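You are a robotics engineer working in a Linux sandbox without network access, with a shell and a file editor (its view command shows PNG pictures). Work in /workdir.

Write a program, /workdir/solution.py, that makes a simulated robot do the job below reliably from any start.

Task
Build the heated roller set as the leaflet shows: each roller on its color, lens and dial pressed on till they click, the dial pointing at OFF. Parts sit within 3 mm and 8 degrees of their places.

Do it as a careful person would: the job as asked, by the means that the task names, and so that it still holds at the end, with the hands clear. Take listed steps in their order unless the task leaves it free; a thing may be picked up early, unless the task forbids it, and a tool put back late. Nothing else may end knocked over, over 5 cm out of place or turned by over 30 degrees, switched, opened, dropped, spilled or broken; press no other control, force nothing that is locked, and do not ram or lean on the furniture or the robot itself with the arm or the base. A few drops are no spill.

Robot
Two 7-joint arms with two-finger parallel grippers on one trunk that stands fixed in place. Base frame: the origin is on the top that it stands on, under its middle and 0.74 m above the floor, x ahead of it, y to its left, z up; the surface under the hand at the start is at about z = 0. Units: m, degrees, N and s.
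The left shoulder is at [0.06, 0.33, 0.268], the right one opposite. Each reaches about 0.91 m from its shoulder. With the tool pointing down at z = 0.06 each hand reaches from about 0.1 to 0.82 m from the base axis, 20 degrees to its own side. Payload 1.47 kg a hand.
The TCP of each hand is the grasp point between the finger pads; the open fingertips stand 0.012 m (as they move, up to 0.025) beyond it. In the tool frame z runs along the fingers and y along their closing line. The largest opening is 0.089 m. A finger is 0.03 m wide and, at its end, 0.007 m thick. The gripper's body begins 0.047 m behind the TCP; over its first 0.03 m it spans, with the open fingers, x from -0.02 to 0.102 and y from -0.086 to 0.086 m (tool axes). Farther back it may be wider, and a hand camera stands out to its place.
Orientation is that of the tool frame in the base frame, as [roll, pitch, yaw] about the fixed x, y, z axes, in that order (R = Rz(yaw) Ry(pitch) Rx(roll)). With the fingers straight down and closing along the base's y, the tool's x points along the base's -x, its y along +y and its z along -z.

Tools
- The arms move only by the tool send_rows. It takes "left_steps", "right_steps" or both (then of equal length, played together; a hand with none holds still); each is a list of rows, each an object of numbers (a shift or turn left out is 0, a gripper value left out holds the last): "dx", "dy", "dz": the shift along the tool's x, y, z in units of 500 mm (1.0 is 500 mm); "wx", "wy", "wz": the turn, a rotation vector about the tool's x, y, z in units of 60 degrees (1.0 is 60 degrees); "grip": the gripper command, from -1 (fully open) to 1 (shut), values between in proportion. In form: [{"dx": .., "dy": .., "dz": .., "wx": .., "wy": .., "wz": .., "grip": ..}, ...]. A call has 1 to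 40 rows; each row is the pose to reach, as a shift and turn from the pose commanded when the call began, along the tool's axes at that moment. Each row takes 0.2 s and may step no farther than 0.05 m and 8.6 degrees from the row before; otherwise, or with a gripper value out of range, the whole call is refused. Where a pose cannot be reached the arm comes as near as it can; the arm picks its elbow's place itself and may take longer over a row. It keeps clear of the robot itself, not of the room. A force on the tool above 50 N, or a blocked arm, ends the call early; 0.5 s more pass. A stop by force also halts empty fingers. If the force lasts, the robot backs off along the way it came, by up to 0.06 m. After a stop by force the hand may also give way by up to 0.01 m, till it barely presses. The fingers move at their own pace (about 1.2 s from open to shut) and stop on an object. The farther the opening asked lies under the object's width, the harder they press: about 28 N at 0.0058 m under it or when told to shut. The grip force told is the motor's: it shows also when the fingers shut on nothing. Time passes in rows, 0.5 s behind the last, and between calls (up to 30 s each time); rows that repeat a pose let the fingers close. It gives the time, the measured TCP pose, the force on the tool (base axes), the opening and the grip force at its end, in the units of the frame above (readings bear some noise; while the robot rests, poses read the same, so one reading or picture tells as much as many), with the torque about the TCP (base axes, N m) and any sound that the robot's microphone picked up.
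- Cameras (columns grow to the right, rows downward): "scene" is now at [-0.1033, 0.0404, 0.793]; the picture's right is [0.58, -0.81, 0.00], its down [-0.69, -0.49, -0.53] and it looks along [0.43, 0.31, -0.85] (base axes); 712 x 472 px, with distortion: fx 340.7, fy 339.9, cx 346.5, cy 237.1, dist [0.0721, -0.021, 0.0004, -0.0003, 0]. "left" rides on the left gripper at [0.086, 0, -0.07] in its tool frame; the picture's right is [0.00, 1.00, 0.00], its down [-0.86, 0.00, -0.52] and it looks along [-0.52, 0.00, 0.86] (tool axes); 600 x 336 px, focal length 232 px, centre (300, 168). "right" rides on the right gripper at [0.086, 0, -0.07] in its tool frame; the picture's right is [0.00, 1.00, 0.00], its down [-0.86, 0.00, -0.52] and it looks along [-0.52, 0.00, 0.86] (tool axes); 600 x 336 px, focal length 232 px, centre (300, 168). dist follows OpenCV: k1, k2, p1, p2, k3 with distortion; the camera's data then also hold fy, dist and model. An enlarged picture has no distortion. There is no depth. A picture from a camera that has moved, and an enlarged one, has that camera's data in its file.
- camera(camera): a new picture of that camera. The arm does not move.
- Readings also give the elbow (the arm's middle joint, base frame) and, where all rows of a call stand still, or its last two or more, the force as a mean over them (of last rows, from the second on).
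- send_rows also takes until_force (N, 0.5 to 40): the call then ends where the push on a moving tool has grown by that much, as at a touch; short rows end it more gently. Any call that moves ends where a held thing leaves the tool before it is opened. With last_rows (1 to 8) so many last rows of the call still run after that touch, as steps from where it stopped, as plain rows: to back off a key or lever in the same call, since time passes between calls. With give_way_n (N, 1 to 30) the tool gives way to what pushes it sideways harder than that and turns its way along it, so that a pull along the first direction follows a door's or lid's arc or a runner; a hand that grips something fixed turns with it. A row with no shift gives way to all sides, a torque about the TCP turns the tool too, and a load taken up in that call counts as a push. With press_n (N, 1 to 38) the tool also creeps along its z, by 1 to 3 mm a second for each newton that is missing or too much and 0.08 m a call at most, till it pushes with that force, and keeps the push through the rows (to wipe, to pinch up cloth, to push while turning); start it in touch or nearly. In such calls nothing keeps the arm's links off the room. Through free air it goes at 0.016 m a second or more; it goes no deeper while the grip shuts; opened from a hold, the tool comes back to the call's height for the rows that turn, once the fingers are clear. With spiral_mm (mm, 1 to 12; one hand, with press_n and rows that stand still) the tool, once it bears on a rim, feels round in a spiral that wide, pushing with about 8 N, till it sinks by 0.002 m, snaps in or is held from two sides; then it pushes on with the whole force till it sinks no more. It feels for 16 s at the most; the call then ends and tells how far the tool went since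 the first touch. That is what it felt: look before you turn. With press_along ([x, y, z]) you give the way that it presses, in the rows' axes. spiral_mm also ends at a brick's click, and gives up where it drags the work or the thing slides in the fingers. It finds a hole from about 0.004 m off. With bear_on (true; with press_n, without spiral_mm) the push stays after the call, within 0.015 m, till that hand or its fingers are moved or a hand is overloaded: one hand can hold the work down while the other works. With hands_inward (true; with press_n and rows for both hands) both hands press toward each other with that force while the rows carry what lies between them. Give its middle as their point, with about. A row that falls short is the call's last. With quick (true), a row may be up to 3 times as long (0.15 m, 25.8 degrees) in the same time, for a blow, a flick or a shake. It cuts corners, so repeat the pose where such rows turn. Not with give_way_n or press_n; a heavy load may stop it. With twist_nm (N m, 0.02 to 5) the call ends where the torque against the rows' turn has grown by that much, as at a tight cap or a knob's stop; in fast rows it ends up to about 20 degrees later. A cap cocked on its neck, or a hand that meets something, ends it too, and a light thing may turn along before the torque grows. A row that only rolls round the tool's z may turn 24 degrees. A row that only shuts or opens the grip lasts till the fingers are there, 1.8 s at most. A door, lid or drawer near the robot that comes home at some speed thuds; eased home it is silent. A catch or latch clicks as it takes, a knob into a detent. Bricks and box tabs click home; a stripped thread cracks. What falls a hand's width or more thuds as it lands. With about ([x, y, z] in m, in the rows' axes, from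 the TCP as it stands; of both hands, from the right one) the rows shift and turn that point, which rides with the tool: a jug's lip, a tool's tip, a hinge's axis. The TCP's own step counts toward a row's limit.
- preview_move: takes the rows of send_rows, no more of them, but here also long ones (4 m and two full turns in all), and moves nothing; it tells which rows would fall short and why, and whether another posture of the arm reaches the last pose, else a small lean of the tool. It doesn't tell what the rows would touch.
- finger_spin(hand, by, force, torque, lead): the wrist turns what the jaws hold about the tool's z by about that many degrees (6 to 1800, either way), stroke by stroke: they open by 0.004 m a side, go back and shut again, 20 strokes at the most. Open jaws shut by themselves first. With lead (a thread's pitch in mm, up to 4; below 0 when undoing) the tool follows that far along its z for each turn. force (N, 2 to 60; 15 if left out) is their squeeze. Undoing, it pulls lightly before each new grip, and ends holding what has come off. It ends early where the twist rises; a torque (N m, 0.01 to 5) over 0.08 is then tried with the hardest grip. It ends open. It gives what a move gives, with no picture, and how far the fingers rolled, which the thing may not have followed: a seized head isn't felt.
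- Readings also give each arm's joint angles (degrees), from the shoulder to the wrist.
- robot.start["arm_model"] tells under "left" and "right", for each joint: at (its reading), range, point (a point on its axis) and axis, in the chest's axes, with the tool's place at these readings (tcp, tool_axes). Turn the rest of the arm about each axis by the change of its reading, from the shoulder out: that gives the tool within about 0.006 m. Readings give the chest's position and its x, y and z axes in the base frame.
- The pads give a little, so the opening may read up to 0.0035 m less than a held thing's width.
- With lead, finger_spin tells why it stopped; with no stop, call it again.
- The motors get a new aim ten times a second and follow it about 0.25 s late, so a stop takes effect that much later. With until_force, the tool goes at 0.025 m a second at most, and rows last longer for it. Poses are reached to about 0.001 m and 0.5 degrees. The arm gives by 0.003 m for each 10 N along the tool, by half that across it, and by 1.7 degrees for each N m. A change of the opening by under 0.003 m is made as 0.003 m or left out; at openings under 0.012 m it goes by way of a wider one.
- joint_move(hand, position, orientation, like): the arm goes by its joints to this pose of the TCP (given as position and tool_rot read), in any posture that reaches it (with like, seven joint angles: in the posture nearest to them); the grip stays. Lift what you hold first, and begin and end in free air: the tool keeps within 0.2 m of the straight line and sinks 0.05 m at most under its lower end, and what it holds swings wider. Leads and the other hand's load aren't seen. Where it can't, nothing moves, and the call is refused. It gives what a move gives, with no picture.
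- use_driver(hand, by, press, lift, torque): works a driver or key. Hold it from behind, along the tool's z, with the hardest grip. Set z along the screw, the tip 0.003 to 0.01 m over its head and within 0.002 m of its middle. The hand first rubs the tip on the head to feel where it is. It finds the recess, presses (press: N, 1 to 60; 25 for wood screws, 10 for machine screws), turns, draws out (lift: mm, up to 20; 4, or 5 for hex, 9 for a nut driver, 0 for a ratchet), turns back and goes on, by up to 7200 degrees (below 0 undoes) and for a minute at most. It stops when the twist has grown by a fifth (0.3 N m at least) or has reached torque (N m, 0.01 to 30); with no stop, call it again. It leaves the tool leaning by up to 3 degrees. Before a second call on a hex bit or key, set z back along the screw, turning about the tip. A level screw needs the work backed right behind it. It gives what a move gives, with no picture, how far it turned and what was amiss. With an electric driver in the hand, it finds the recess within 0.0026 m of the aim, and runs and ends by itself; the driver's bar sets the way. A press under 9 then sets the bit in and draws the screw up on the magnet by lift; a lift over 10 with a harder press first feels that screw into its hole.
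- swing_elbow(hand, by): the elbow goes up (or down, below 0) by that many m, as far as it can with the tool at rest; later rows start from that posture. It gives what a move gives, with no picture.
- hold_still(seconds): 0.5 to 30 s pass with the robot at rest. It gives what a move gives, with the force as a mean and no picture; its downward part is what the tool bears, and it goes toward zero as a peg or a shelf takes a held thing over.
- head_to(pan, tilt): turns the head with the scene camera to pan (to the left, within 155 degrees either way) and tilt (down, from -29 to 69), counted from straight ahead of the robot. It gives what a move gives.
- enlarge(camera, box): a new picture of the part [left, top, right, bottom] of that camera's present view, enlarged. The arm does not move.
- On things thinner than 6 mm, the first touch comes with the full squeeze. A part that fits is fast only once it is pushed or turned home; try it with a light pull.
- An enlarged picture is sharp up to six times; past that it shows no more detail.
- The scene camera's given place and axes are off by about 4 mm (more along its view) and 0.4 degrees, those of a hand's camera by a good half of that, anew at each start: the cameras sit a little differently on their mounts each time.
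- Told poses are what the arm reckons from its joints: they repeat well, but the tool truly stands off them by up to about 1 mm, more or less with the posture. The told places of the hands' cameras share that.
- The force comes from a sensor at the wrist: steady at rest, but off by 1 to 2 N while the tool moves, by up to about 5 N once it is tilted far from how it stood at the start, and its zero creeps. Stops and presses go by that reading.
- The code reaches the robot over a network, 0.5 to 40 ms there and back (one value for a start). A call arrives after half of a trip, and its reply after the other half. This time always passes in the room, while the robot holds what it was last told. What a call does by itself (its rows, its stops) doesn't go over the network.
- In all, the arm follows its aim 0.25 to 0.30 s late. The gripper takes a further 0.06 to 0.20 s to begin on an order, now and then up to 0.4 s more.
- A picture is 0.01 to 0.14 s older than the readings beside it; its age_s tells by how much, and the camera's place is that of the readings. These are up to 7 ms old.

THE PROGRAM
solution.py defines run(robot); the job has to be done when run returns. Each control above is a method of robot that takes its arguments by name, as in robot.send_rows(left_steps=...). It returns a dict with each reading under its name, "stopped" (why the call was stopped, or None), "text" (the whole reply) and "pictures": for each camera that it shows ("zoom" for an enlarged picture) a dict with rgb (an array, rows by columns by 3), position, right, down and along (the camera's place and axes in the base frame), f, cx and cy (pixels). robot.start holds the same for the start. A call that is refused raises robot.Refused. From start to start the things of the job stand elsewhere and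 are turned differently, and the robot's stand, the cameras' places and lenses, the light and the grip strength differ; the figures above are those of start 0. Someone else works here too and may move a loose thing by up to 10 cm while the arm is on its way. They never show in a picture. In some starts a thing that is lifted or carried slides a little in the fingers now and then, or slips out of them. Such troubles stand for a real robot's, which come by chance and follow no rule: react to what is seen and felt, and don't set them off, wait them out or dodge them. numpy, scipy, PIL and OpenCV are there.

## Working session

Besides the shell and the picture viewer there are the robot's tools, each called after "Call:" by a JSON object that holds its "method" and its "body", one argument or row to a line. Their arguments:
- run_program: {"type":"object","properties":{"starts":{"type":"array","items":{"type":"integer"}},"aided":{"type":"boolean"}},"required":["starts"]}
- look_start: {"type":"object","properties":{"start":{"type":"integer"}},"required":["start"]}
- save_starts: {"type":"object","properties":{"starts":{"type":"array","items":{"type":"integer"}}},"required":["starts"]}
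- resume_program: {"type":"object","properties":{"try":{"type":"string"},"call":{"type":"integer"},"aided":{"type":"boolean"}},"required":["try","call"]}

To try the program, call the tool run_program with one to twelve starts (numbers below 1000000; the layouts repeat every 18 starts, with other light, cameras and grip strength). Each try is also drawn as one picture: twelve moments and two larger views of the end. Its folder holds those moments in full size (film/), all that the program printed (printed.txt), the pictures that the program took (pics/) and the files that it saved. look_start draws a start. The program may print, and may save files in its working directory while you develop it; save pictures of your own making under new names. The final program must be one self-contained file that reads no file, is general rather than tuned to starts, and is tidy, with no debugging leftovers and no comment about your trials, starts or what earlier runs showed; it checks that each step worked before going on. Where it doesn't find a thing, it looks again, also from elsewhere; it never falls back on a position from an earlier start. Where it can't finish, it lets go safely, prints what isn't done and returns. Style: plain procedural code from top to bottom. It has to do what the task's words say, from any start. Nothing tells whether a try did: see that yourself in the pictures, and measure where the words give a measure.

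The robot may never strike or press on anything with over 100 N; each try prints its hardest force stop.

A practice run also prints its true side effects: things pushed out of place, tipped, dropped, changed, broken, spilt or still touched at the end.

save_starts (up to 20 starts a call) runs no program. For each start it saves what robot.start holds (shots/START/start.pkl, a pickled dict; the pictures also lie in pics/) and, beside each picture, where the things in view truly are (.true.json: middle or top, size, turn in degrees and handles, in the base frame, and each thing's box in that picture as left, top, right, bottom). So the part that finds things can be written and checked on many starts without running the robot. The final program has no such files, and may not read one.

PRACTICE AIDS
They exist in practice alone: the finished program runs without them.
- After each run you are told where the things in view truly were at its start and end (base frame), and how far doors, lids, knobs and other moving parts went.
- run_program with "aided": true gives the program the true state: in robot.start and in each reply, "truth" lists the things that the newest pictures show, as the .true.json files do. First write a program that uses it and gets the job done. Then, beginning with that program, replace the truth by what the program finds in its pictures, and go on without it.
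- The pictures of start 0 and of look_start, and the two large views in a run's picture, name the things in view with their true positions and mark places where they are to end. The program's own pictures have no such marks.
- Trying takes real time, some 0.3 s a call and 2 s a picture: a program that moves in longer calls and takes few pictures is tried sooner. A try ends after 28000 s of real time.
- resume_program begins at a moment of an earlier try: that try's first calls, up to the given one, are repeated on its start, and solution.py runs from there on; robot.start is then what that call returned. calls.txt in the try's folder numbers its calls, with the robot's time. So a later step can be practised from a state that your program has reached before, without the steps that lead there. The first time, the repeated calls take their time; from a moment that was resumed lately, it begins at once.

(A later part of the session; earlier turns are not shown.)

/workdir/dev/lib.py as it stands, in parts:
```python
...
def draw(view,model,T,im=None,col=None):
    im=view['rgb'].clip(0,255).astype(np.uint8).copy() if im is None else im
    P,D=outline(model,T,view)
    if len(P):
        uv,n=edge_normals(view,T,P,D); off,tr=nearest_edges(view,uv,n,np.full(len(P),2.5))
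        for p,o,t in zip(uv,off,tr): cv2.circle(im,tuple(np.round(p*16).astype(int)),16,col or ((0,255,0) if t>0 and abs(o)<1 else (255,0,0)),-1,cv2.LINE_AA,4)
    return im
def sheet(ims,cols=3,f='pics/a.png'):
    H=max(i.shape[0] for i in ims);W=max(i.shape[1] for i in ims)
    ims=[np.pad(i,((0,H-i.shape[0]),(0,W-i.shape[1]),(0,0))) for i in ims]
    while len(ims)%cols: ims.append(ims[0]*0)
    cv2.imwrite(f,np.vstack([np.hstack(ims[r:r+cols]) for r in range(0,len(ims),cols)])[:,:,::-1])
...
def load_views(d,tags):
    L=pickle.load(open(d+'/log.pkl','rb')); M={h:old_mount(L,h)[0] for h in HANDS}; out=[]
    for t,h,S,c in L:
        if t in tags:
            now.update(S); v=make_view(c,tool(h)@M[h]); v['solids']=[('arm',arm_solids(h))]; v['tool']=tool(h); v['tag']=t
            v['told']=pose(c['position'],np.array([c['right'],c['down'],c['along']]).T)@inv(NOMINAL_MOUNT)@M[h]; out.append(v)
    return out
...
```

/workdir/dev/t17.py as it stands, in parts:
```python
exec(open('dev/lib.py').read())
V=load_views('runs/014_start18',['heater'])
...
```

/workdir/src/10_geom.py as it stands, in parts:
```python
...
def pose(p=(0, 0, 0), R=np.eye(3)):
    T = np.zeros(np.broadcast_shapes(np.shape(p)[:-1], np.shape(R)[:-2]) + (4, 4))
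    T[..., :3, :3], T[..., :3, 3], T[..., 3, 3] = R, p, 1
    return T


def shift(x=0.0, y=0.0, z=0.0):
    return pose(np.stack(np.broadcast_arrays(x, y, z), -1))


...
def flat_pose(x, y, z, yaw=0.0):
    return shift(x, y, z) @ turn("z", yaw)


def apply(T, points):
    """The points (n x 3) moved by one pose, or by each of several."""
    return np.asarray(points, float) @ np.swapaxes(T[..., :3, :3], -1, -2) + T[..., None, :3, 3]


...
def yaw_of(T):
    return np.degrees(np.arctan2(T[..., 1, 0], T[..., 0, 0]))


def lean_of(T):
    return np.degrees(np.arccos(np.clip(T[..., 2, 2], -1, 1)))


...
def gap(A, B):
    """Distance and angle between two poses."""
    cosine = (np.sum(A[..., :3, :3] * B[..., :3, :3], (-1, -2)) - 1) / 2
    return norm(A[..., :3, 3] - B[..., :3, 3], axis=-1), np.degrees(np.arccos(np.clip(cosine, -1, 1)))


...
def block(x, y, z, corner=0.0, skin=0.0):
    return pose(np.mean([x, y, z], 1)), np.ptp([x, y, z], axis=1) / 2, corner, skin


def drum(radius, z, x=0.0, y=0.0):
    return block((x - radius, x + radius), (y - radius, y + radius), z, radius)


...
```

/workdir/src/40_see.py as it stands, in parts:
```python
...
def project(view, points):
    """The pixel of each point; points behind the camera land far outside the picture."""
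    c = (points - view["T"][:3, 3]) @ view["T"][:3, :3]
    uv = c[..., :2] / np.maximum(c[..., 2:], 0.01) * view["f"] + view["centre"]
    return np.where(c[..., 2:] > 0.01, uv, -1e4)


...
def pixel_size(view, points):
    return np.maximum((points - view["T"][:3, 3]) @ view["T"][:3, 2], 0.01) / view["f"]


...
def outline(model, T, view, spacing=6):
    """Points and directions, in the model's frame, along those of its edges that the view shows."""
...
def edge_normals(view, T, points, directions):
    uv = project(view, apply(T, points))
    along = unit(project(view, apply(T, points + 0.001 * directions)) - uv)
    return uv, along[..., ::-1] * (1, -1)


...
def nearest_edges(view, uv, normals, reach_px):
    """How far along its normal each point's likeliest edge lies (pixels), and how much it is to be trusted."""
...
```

View /workdir/pics/a.png

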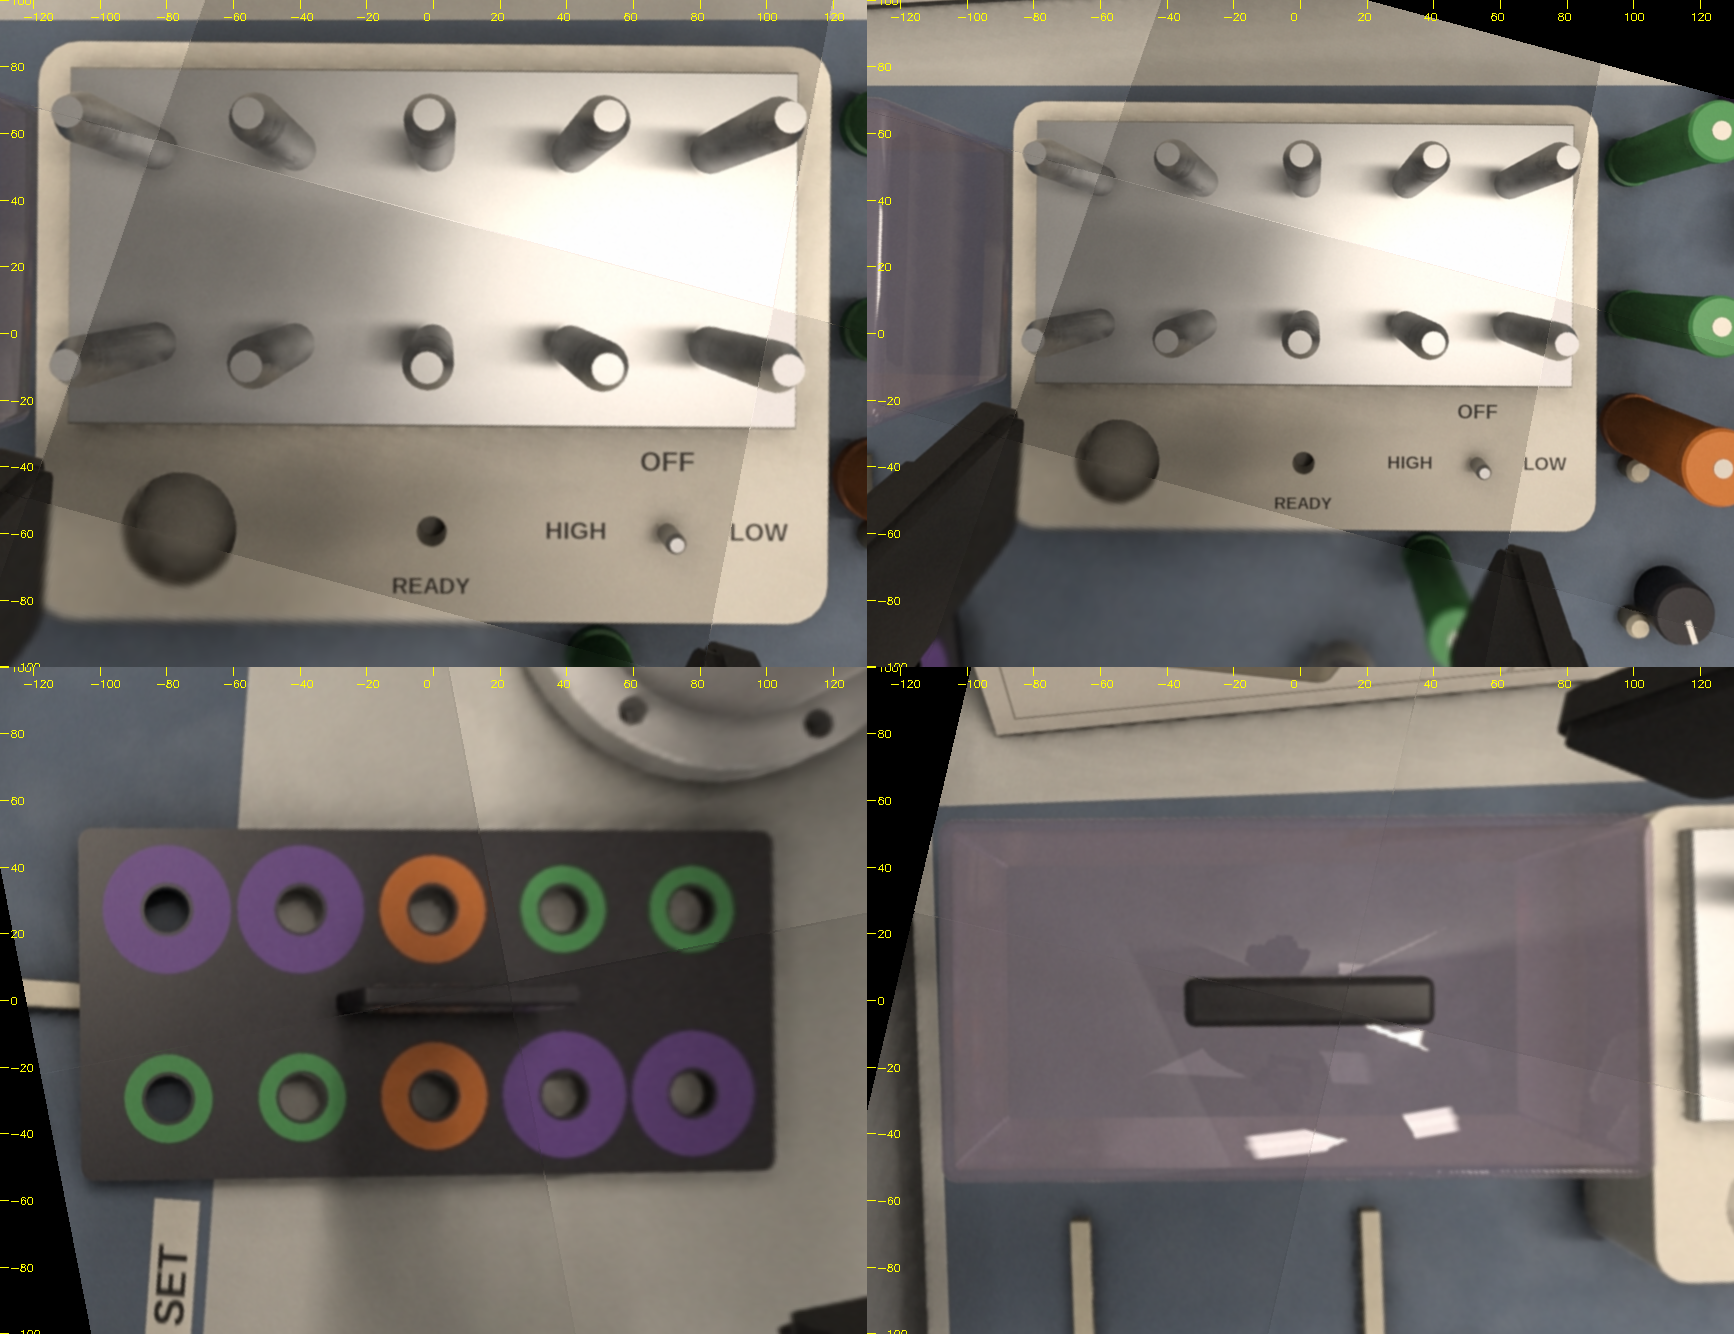

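```bash
cd /workdir; cat > dev/pfit.py <<'EOF'
exec(open('dev/lib.py').read())
from scipy.optimize import least_squares
def rings(profile,x=0,y=0,stretch=(0,0)):
    a=np.radians(np.add.outer((0,90,180,270),np.linspace(0,90,13)))
    circle=np.stack([np.cos(a),np.sin(a)],-1); corners=np.sign(circle[:,6:7])*stretch+(x,y)
    return np.vstack([np.column_stack([(corners+r*circle).reshape(-1,2),np.full(a.size,z)]) for r,z in profile])/1000
def B(x,y,z,c=0): return block(np.array(x)/1e3,np.array(y)/1e3,np.array(z)/1e3,c/1e3)
def Dm(r,z,x=0,y=0): return drum(r/1e3,np.array(z)/1e3,x/1e3,y/1e3)
def heater(p):
    posts=[(p['pitch']*k,p['yc']+s*p['row']) for k in range(-2,3) for s in(-1,1)]
    P=[rings([(p['cr'],p['h'])],0,0,(p['a']-p['cr'],p['b']-p['cr'])),rings([(0,p['hp'])],0,p['yp'],(p['pa'],p['pb'])),
       rings([(p['wr'],p['h'])],p['wx'],p['wy']),rings([(p['hr'],p['h'])],p['hx'],p['hy']),rings([(p['sr'],p['h']),(p['sr'],p['sh']-p['sc']),(p['st'],p['sh'])],p['sx'],p['sy']),rings([(p['st'],p['sh'])],p['sx'],p['sy'])]
    P+=[rings([(p['r'],p['hp']),(p['r'],p['ht']-p['tl']),(p['rt'],p['ht'])],x,y) for x,y in posts]+[rings([(p['rt'],p['ht'])],x,y) for x,y in posts]
    S=[B((-p['a'],p['a']),(-p['b'],p['b']),(0,p['h']),p['cr']),B((-p['pa'],p['pa']),(p['yp']-p['pb'],p['yp']+p['pb']),(p['h'],p['hp']))]+[Dm(p['r'],(p['hp'],p['ht']),x,y) for x,y in posts]
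    return dict(pieces=P,solids=S)
def deck(p):
    P=[rings([(p['cr'],0),(p['cr'],p['t'])],0,0,(p['a']-p['cr'],p['b']-p['cr'])),rings([(1,p['t']),(1,p['h']-1),(0,p['h'])],0,0,(p['fa']-1,p['fb']-1))]
    for k,n in zip(range(-2,3),'LLMSS'):
        for s in(-1,1): P+=[rings([(p[n],p['t'])],s*p['pitch']*k,s*p['row']),rings([(p['ri'],p['t'])],s*p['pitch']*k,s*p['row'])]
    return dict(pieces=P,solids=[B((-p['a'],p['a']),(-p['b'],p['b']),(0,p['t']),p['cr']),B((-p['fa'],p['fa']),(-p['fb'],p['fb']),(0,p['h']))])
def cover(p):
    e=p['e'];c=p['c']
    P=[rings([(e,p['h']),(e,p['H']-e),(e*.707,p['H']-e*.293),(0,p['H'])],0,0,(p['ha']-e,p['hb']-e)),rings([(c,0),(c,p['h']-c),(c*.707,p['h']-c*.293),(0,p['h'])],0,0,(p['a']-c,p['b']-c))]
    return dict(pieces=P,solids=[B((-p['a'],p['a']),(-p['b'],p['b']),(0,p['h'])),B((-p['ha'],p['ha']),(-p['hb'],p['hb']),(0,p['H']))])
def roller(p):
    R=p['R'];H=p['H']
    return dict(pieces=[rings([(p['dot'],H)]),rings([(R-p['c'],H)]),rings([(R,H-p['ft']),(R,H-p['c']),(R-p['c'],H)]),rings([(p['rb'],p['fb']+1),(p['rb'],H-p['ft']-1)]),rings([(R,0),(R,p['fb'])])],solids=[Dm(p['rb'],(0,H)),Dm(R,(0,p['fb'])),Dm(R,(H-p['ft'],H))])
def tub(p):
    R=p['R'];H=p['H']
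    return dict(pieces=[rings([(R-p['c'],H)]),rings([(R,H-p['ft']),(R,H-p['c']),(R-p['c'],H)]),rings([(p['rb']-p['cb'],0),(p['rb'],p['cb']),(p['rb'],H-p['ft'])])],solids=[Dm(p['rb'],(0,H)),Dm(R,(H-p['ft'],H))])
def dial(p):
    R=p['R'];H=p['H']
    return dict(pieces=[rings([(R-p['c'],H)]),rings([(p['rb'],0),(R,H-p['c']),(R-p['c'],H)]),rings([(0,H+p['dz'])],0,(p['m0']+p['m1'])/2,(p['mw'],(p['m1']-p['m0'])/2))],solids=[Dm(R,(0,H))])
def lens(p):
    return dict(pieces=[rings([(p['R'],p['s']),(p['R'],p['H']-p['c']),(p['rt'],p['H'])]),rings([(p['r0'],0),(p['r'],p['c0']),(p['r'],p['s'])])],solids=[Dm(p['R'],(p['s'],p['H'])),Dm(p['r'],(0,p['s']))])
def pfit(build,p,fixed,T0,groups,psig,reaches=(2.5,2,1.2,.8,.5,.4,.3),key='T',gs=0.5):
    names=[k for k in p if k not in fixed]; n=len(names); G=len(groups)
    z=np.zeros(n+6+3*G); base=np.array([p[k] for k in names],float)
    def un(z):
        q=dict(p); q.update(zip(names,base+z[:n])); 
        T=pose(T0[:3,3]+z[n:n+3]/1e3,Rotation.from_rotvec(z[n+3:n+6],degrees=True).as_matrix()@T0[:3,:3])
        return q,T,[shift(*z[n+6+3*g:n+9+3*g]/1e3)@T for g in range(G)]
    for g in groups:
        for v in g: v['T']=v[key]
    for reach in reaches:
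        q,T,Ts=un(z); m=build(q); obs=[]
        for g,vs in enumerate(groups):
            for v in vs:
                for k,pc in enumerate(m['pieces']):
                    P,D=outline(dict(pieces=[pc],solids=m['solids']),Ts[g],v,8)
                    if len(P)<1: continue
                    uv,nn=edge_normals(v,Ts[g],P,D); sz=pixel_size(v,apply(Ts[g],P)); rp=np.clip(reach/1e3/sz,2,25)
                    off,tr=nearest_edges(v,uv,nn,rp); ok=tr>0
                    pu=project(v,apply(Ts[g],pc)); nn=nn*np.sign(np.sum((uv-pu.mean(0))*nn,1))[:,None]; 
                    e=uv+off[:,None]*edge_normals(v,Ts[g],P,D)[1]
                    idx=np.argmax(pu@nn.T,0)
                    if ok.any(): obs.append((g,v,k,idx[ok],nn[ok],e[ok],(np.sqrt(tr)/(1+(3*off/rp)**2))[ok],sz[ok]))
        def res(z):
            q,T,Ts=un(z); m=build(q)
            r=[np.sum((project(v,apply(Ts[g],m['pieces'][k][idx]))-e)*nn,1)*w for g,v,k,idx,nn,e,w,sz in obs]
            return np.concatenate(r+[z[:n]/2,z[n:n+6]/psig,z[n+6:]/gs*3])
        r0=res(z); J=np.array([(res(z+1e-3*e)-r0)/1e-3 for e in np.eye(len(z))]).T
        z=z-np.linalg.solve(J.T@J,J.T@r0)
    q,T,Ts=un(z); sd=np.sqrt(np.diag(np.linalg.inv(J.T@J)))
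    print(build.__name__,{k:round(float(v),2) for k,v in q.items()},'rms',round(float(np.sqrt(np.mean(r0**2))),2)); print(' pose',T[:3,3]*1e3,round(float(yaw_of(T)),2),round(float(lean_of(T)),2),'offs',z[n+6:].reshape(-1,3).round(2).tolist())
    return build(q),Ts
def grouped(V):
    G=[]
    for v in V:
        if not G or gap(G[-1][0]['tool'],v['tool'])[0]>0.002: G.append([])
        G[-1].append(v)
    return G
EOF
cat > dev/t18.py <<'EOF'
exec(open('dev/pfit.py').read())
for s in (0,18):
  for key in ('T','told'):
    G=grouped(load_views(f'runs/014_start{s}',['heater']))
    p=dict(pitch=40,yc=26,row=28,cr=12,h=40,a=118,b=86,hp=44,yp=26,pa=107,pb=53,wr=17,wx=-76,wy=-58,hr=4.3,hx=0,hy=-58,sr=3,sh=50,sc=1.5,st=2,sx=70,sy=-58,r=6,ht=100,tl=8,rt=3.5)
    m,Ts=pfit(heater,p,[],flat_pose(0.383,0.262,0,-90.4),G,np.array([5,5,.01,.01,.01,3]),key=key)
sheet([draw(G[g][k],m,Ts[g]) for g,k in [(0,0),(1,0),(2,0),(3,0),(3,4),(3,5),(4,4),(4,5),(0,4)]])
EOF
time python3 dev/t18.py
```

```text
heater {'pitch': 39.98, 'yc': 24.98, 'row': 27.98, 'cr': 12.19, 'h': 42.64, 'a': 117.78, 'b': 85.8, 'hp': 44.35, 'yp': 25.35, 'pa': 106.9, 'pb': 52.4, 'wr': 17.03, 'wx': -74.98, 'wy': -58.91, 'hr': 4.43, 'hx': -0.02, 'hy': -58.96, 'sr': 2.93, 'sh': 51.87, 'sc': 0.08, 'st': 2.99, 'sx': 69.97, 'sy': -58.94, 'r': 5.96, 'ht': 100.79, 'tl': 6.17, 'rt': 3.5} rms 0.19
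 pose [383.337 262.226   0.   ] -90.47 0.01 offs [[-0.24, -0.51, -0.19], [0.22, 0.12, 0.12], [-0.07, -0.23, -0.03], [-0.07, 0.4, 0.16], [0.16, 0.21, -0.02]]
heater {'pitch': 39.89, 'yc': 24.93, 'row': 27.92, 'cr': 12.2, 'h': 42.92, 'a': 117.56, 'b': 85.64, 'hp': 46.52, 'yp': 25.76, 'pa': 106.27, 'pb': 52.32, 'wr': 16.99, 'wx': -74.87, 'wy': -58.74, 'hr': 4.44, 'hx': -0.06, 'hy': -58.83, 'sr': 3.7, 'sh': 51.15, 'sc': 2.83, 'st': 2.31, 'sx': 70.22, 'sy': -58.1, 'r': 5.95, 'ht': 100.99, 'tl': 6.2, 'rt': 3.49} rms 0.19
 pose [382.443 262.758   0.   ] -90.48 0.01 offs [[-0.12, -0.26, -0.2], [-0.03, 0.02, -0.06], [0.33, 0.06, 0.22], [-0.03, 0.04, 0.2], [-0.16, 0.15, -0.11]]
heater {'pitch': 40.02, 'yc': 25.0, 'row': 28.02, 'cr': 12.49, 'h': 41.89, 'a': 117.98, 'b': 85.94, 'hp': 44.33, 'yp': 25.33, 'pa': 106.99, 'pb': 52.35, 'wr': 17.0, 'wx': -74.9, 'wy': -59.04, 'hr': 4.44, 'hx': 0.07, 'hy': -59.01, 'sr': 2.9, 'sh': 51.17, 'sc': 0.01, 'st': 2.97, 'sx': 70.01, 'sy': -59.0, 'r': 5.96, 'ht': 100.12, 'tl': 6.12, 'rt': 3.52} rms 0.18
 pose [383.496 262.266   0.   ] -90.42 0.0 offs [[0.01, 0.2, 0.07], [0.11, -0.04, -0.17], [-0.15, 0.06, 0.02], [0.02, -0.16, 0.14], [0.0, -0.06, -0.03]]
heater {'pitch': 39.93, 'yc': 24.91, 'row': 27.96, 'cr': 12.54, 'h': 42.2, 'a': 117.73, 'b': 85.76, 'hp': 45.31, 'yp': 25.93, 'pa': 106.69, 'pb': 52.73, 'wr': 16.95, 'wx': -74.82, 'wy': -58.85, 'hr': 4.43, 'hx': 0.03, 'hy': -58.88, 'sr': 3.04, 'sh': 52.48, 'sc': 1.77, 'st': 2.16, 'sx': 69.75, 'sy': -58.67, 'r': 5.95, 'ht': 100.37, 'tl': 6.21, 'rt': 3.51} rms 0.19
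 pose [382.671 261.831   0.   ] -90.44 0.01 offs [[0.15, 0.07, -0.12], [-0.18, 0.03, -0.08], [0.12, -0.08, 0.16], [0.28, -0.35, 0.29], [-0.36, 0.34, -0.21]]
real	0m28.383s
user	0m27.929s
sys	0m0.647s
```

```bash
cd /workdir && ls -la . src dev && wc -l src/*.py dev/*.py && cat src/00_head.py src/10_geom.py
```

```text
.:
total 60
drwxr-xr-x  8 agent agent  4096 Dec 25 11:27 .
drwxr-xr-x 22 root  root   4096 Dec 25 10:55 ..
drwxr-xr-x  2 agent agent  4096 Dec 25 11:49 dev
drwxr-xr-x  2 agent agent  4096 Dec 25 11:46 pics
drwxr-xr-x 37 agent agent  4096 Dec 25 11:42 runs
drwxr-xr-x 38 agent agent  4096 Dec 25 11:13 shots
-rw-r--r--  1 agent agent 22302 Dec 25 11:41 solution.py
drwxr-xr-x  2 agent agent  4096 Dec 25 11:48 src
drwxr-xr-x  3 agent agent  4096 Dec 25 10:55 start0
-rw-r--r--  1 agent agent   737 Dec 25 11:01 tab.py

dev:
total 128
drwxr-xr-x 2 agent agent 4096 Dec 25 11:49 .
drwxr-xr-x 8 agent agent 4096 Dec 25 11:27 ..
-rw-r--r-- 1 agent agent 3532 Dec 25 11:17 base0.py
-rw-r--r-- 1 agent agent  553 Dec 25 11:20 caps.py
-rw-r--r-- 1 agent agent 1415 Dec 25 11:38 e_common.py
-rw-r--r-- 1 agent agent 1624 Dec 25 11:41 e_geo.py
-rw-r--r-- 1 agent agent 2345 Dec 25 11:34 e_prev.py
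-rw-r--r-- 1 agent agent  693 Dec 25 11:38 e_survey.py
-rw-r--r-- 1 agent agent 3877 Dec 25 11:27 fc.py
-rw-r--r-- 1 agent agent  620 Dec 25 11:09 k0.py
-rw-r--r-- 1 agent agent 2185 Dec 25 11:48 lib.py
-rw-r--r-- 1 agent agent  447 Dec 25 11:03 mont.py
-rw-r--r-- 1 agent agent 5369 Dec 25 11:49 pfit.py
-rw-r--r-- 1 agent agent  531 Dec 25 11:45 show.py
-rw-r--r-- 1 agent agent  748 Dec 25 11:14 t1.py
-rw-r--r-- 1 agent agent 1164 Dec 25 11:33 t10.py
-rw-r--r-- 1 agent agent  734 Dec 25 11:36 t11.py
-rw-r--r-- 1 agent agent  343 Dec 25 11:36 t12.py
-rw-r--r-- 1 agent agent  341 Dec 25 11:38 t13.py
-rw-r--r-- 1 agent agent  879 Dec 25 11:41 t14.py
-rw-r--r-- 1 agent agent  717 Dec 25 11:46 t15.py
-rw-r--r-- 1 agent agent  334 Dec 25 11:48 t16.py
-rw-r--r-- 1 agent agent  753 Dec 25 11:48 t17.py
-rw-r--r-- 1 agent agent  511 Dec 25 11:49 t18.py
-rw-r--r-- 1 agent agent  933 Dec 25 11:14 t2.py
-rw-r--r-- 1 agent agent  537 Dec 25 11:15 t3.py
-rw-r--r-- 1 agent agent  813 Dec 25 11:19 t4.py
-rw-r--r-- 1 agent agent 1511 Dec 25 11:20 t5.py
-rw-r--r-- 1 agent agent  493 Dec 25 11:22 t6.py
-rw-r--r-- 1 agent agent  665 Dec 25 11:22 t7.py
-rw-r--r-- 1 agent agent 1937 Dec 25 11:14 u.py

src:
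total 48
drwxr-xr-x 2 agent agent  4096 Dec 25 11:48 .
drwxr-xr-x 8 agent agent  4096 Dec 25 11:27 ..
-rw-r--r-- 1 agent agent   631 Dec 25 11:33 00_head.py
-rw-r--r-- 1 agent agent  4513 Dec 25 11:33 10_geom.py
-rw-r--r-- 1 agent agent  6618 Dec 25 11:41 20_robot.py
-rw-r--r-- 1 agent agent  7501 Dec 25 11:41 30_move.py
-rw-r--r-- 1 agent agent 10103 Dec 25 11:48 40_see.py
   20 src/00_head.py
  121 src/10_geom.py
  116 src/20_robot.py
  171 src/30_move.py
  188 src/40_see.py
   70 dev/base0.py
    7 dev/caps.py
   25 dev/e_common.py
   23 dev/e_geo.py
   35 dev/e_prev.py
    9 dev/e_survey.py
   71 dev/fc.py
   12 dev/k0.py
   38 dev/lib.py
   11 dev/mont.py
   72 dev/pfit.py
    8 dev/show.py
   14 dev/t1.py
   17 dev/t10.py
   15 dev/t11.py
    5 dev/t12.py
    6 dev/t13.py
   13 dev/t14.py
   13 dev/t15.py
    6 dev/t16.py
   13 dev/t17.py
    7 dev/t18.py
   14 dev/t2.py
   11 dev/t3.py
   12 dev/t4.py
   25 dev/t5.py
    9 dev/t6.py
   11 dev/t7.py
   42 dev/u.py
 1230 total
"""Builds the heated roller set: deck, rollers, dial, lens, pin tub and cover, in the leaflet's order."""

import cv2
import numpy as np
from numpy.linalg import inv, norm
from scipy.sparse.csgraph import dijkstra
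from scipy.spatial.transform import Rotation

HANDS = ("left", "right")
OTHER = {"left": "right", "right": "left"}

now = {}      # the robot, its newest readings and where its hand cameras sit
room = {}     # fixed obstacles by name, each a list of solids
parts = []    # what is known of each piece of the set


class Trouble(Exception):
    """A step did not work out; the message says what was seen or felt."""


# ---------------------------------------------------------------------------
# Poses (4 x 4 matrices; metres and degrees) and solids
# ---------------------------------------------------------------------------

def pose(p=(0, 0, 0), R=np.eye(3)):
    T = np.zeros(np.broadcast_shapes(np.shape(p)[:-1], np.shape(R)[:-2]) + (4, 4))
    T[..., :3, :3], T[..., :3, 3], T[..., 3, 3] = R, p, 1
    return T


def shift(x=0.0, y=0.0, z=0.0):
    return pose(np.stack(np.broadcast_arrays(x, y, z), -1))


def turn(axis, degrees):
    a = np.radians(degrees)
    T = pose(np.zeros(np.shape(a) + (3,)))
    i, j = {"x": (1, 2), "y": (2, 0), "z": (0, 1)}[axis]
    T[..., i, i] = T[..., j, j] = np.cos(a)
    T[..., j, i], T[..., i, j] = np.sin(a), -np.sin(a)
    return T


def flat_pose(x, y, z, yaw=0.0):
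    return shift(x, y, z) @ turn("z", yaw)


def apply(T, points):
    """The points (n x 3) moved by one pose, or by each of several."""
    return np.asarray(points, float) @ np.swapaxes(T[..., :3, :3], -1, -2) + T[..., None, :3, 3]


def unit(v):
    return v / np.maximum(norm(v, axis=-1, keepdims=True), 1e-12)


def axis_pose(p, z):
    """A pose at p whose z axis points along z."""
    z = unit(np.asarray(z, float))
    x = unit(np.cross((0, 1, 0) if abs(z[2]) > 0.7 else (0, 0, 1), z))
    return pose(p, np.column_stack([x, np.cross(z, x), z]))


def yaw_of(T):
    return np.degrees(np.arctan2(T[..., 1, 0], T[..., 0, 0]))


def lean_of(T):
    return np.degrees(np.arccos(np.clip(T[..., 2, 2], -1, 1)))


def wrap(angle, period=360):
    return (angle + period / 2) % period - period / 2


def gap(A, B):
    """Distance and angle between two poses."""
    cosine = (np.sum(A[..., :3, :3] * B[..., :3, :3], (-1, -2)) - 1) / 2
    return norm(A[..., :3, 3] - B[..., :3, 3], axis=-1), np.degrees(np.arccos(np.clip(cosine, -1, 1)))


# A solid is (pose, half sizes, radius of its upright edges, thickness of a rounded skin).

def block(x, y, z, corner=0.0, skin=0.0):
    return pose(np.mean([x, y, z], 1)), np.ptp([x, y, z], axis=1) / 2, corner, skin


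def drum(radius, z, x=0.0, y=0.0):
    return block((x - radius, x + radius), (y - radius, y + radius), z, radius)


def rod(a, b, radius):
    a, b = np.array(a, float), np.array(b, float)
    return axis_pose((a + b) / 2, b - a), np.array([0, 0, norm(b - a) / 2]), 0.0, radius


def moved(T, solids):
    return [(T @ place, half, corner, skin) for place, half, corner, skin in solids]


def packed(solids):
    places, halves, corners, skins = map(np.array, zip(*solids))
    return inv(places), halves, corners, skins


def distances(points, pack, which=slice(None)):
    """Signed distance of the points to each of the packed solids (solids x points)."""
    inverse, half, corner, skin = (field[which] for field in pack)
    d = np.abs(apply(inverse, points)) - half[:, None]
    x, y, z = d[..., 0] + corner[:, None], d[..., 1] + corner[:, None], d[..., 2]
    flat = np.sqrt(np.maximum(x, 0) ** 2 + np.maximum(y, 0) ** 2) + np.minimum(np.maximum(x, y), 0) - corner[:, None]
    outside = np.sqrt(np.maximum(flat, 0) ** 2 + np.maximum(z, 0) ** 2)
    return outside + np.minimum(np.maximum(flat, z), 0) - skin[:, None]


def probes(solids):
    """Balls (x, y, z, radius) that fill the solids."""
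    balls = []
    for place, half, corner, skin in solids:
        spacing = max(0.008, skin, half.max() / 2 * (skin == 0))
        axes = [np.linspace(-h, h, int(np.ceil(2 * h / spacing - 1e-6)) + 1) for h in half]
        p = np.stack(np.meshgrid(*axes), -1).reshape(-1, 3)
        core = np.clip(p[:, :2], corner - half[:2], half[:2] - corner)
        p[:, :2] = core + unit(p[:, :2] - core) * np.minimum(norm(p[:, :2] - core, axis=1, keepdims=True), corner)
        balls.append(np.column_stack([apply(place, p), np.full(len(p), skin)]))
    return np.vstack(balls)


def clearance(frames, balls, pack, enough=0.04):
    """For each frame, how far the balls that ride on it stay from the packed solids (at most `enough`)."""
    middle = (balls[:, :3].min(0) + balls[:, :3].max(0)) / 2
    reach = np.max(norm(balls[:, :3] - middle, axis=1) + balls[:, 3])
    which, frame = np.nonzero(distances(apply(frames, [middle])[:, 0], pack) < reach + enough)
    least = np.full(len(frames), enough)
    for k in range(0, len(frame), 2000):
        some = slice(k, k + 2000)
        near = distances(apply(frames[frame[some]], balls[:, :3]), pack, which[some]) - balls[:, 3]
        np.minimum.at(least, frame[some], near.min(1))
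    return least
```

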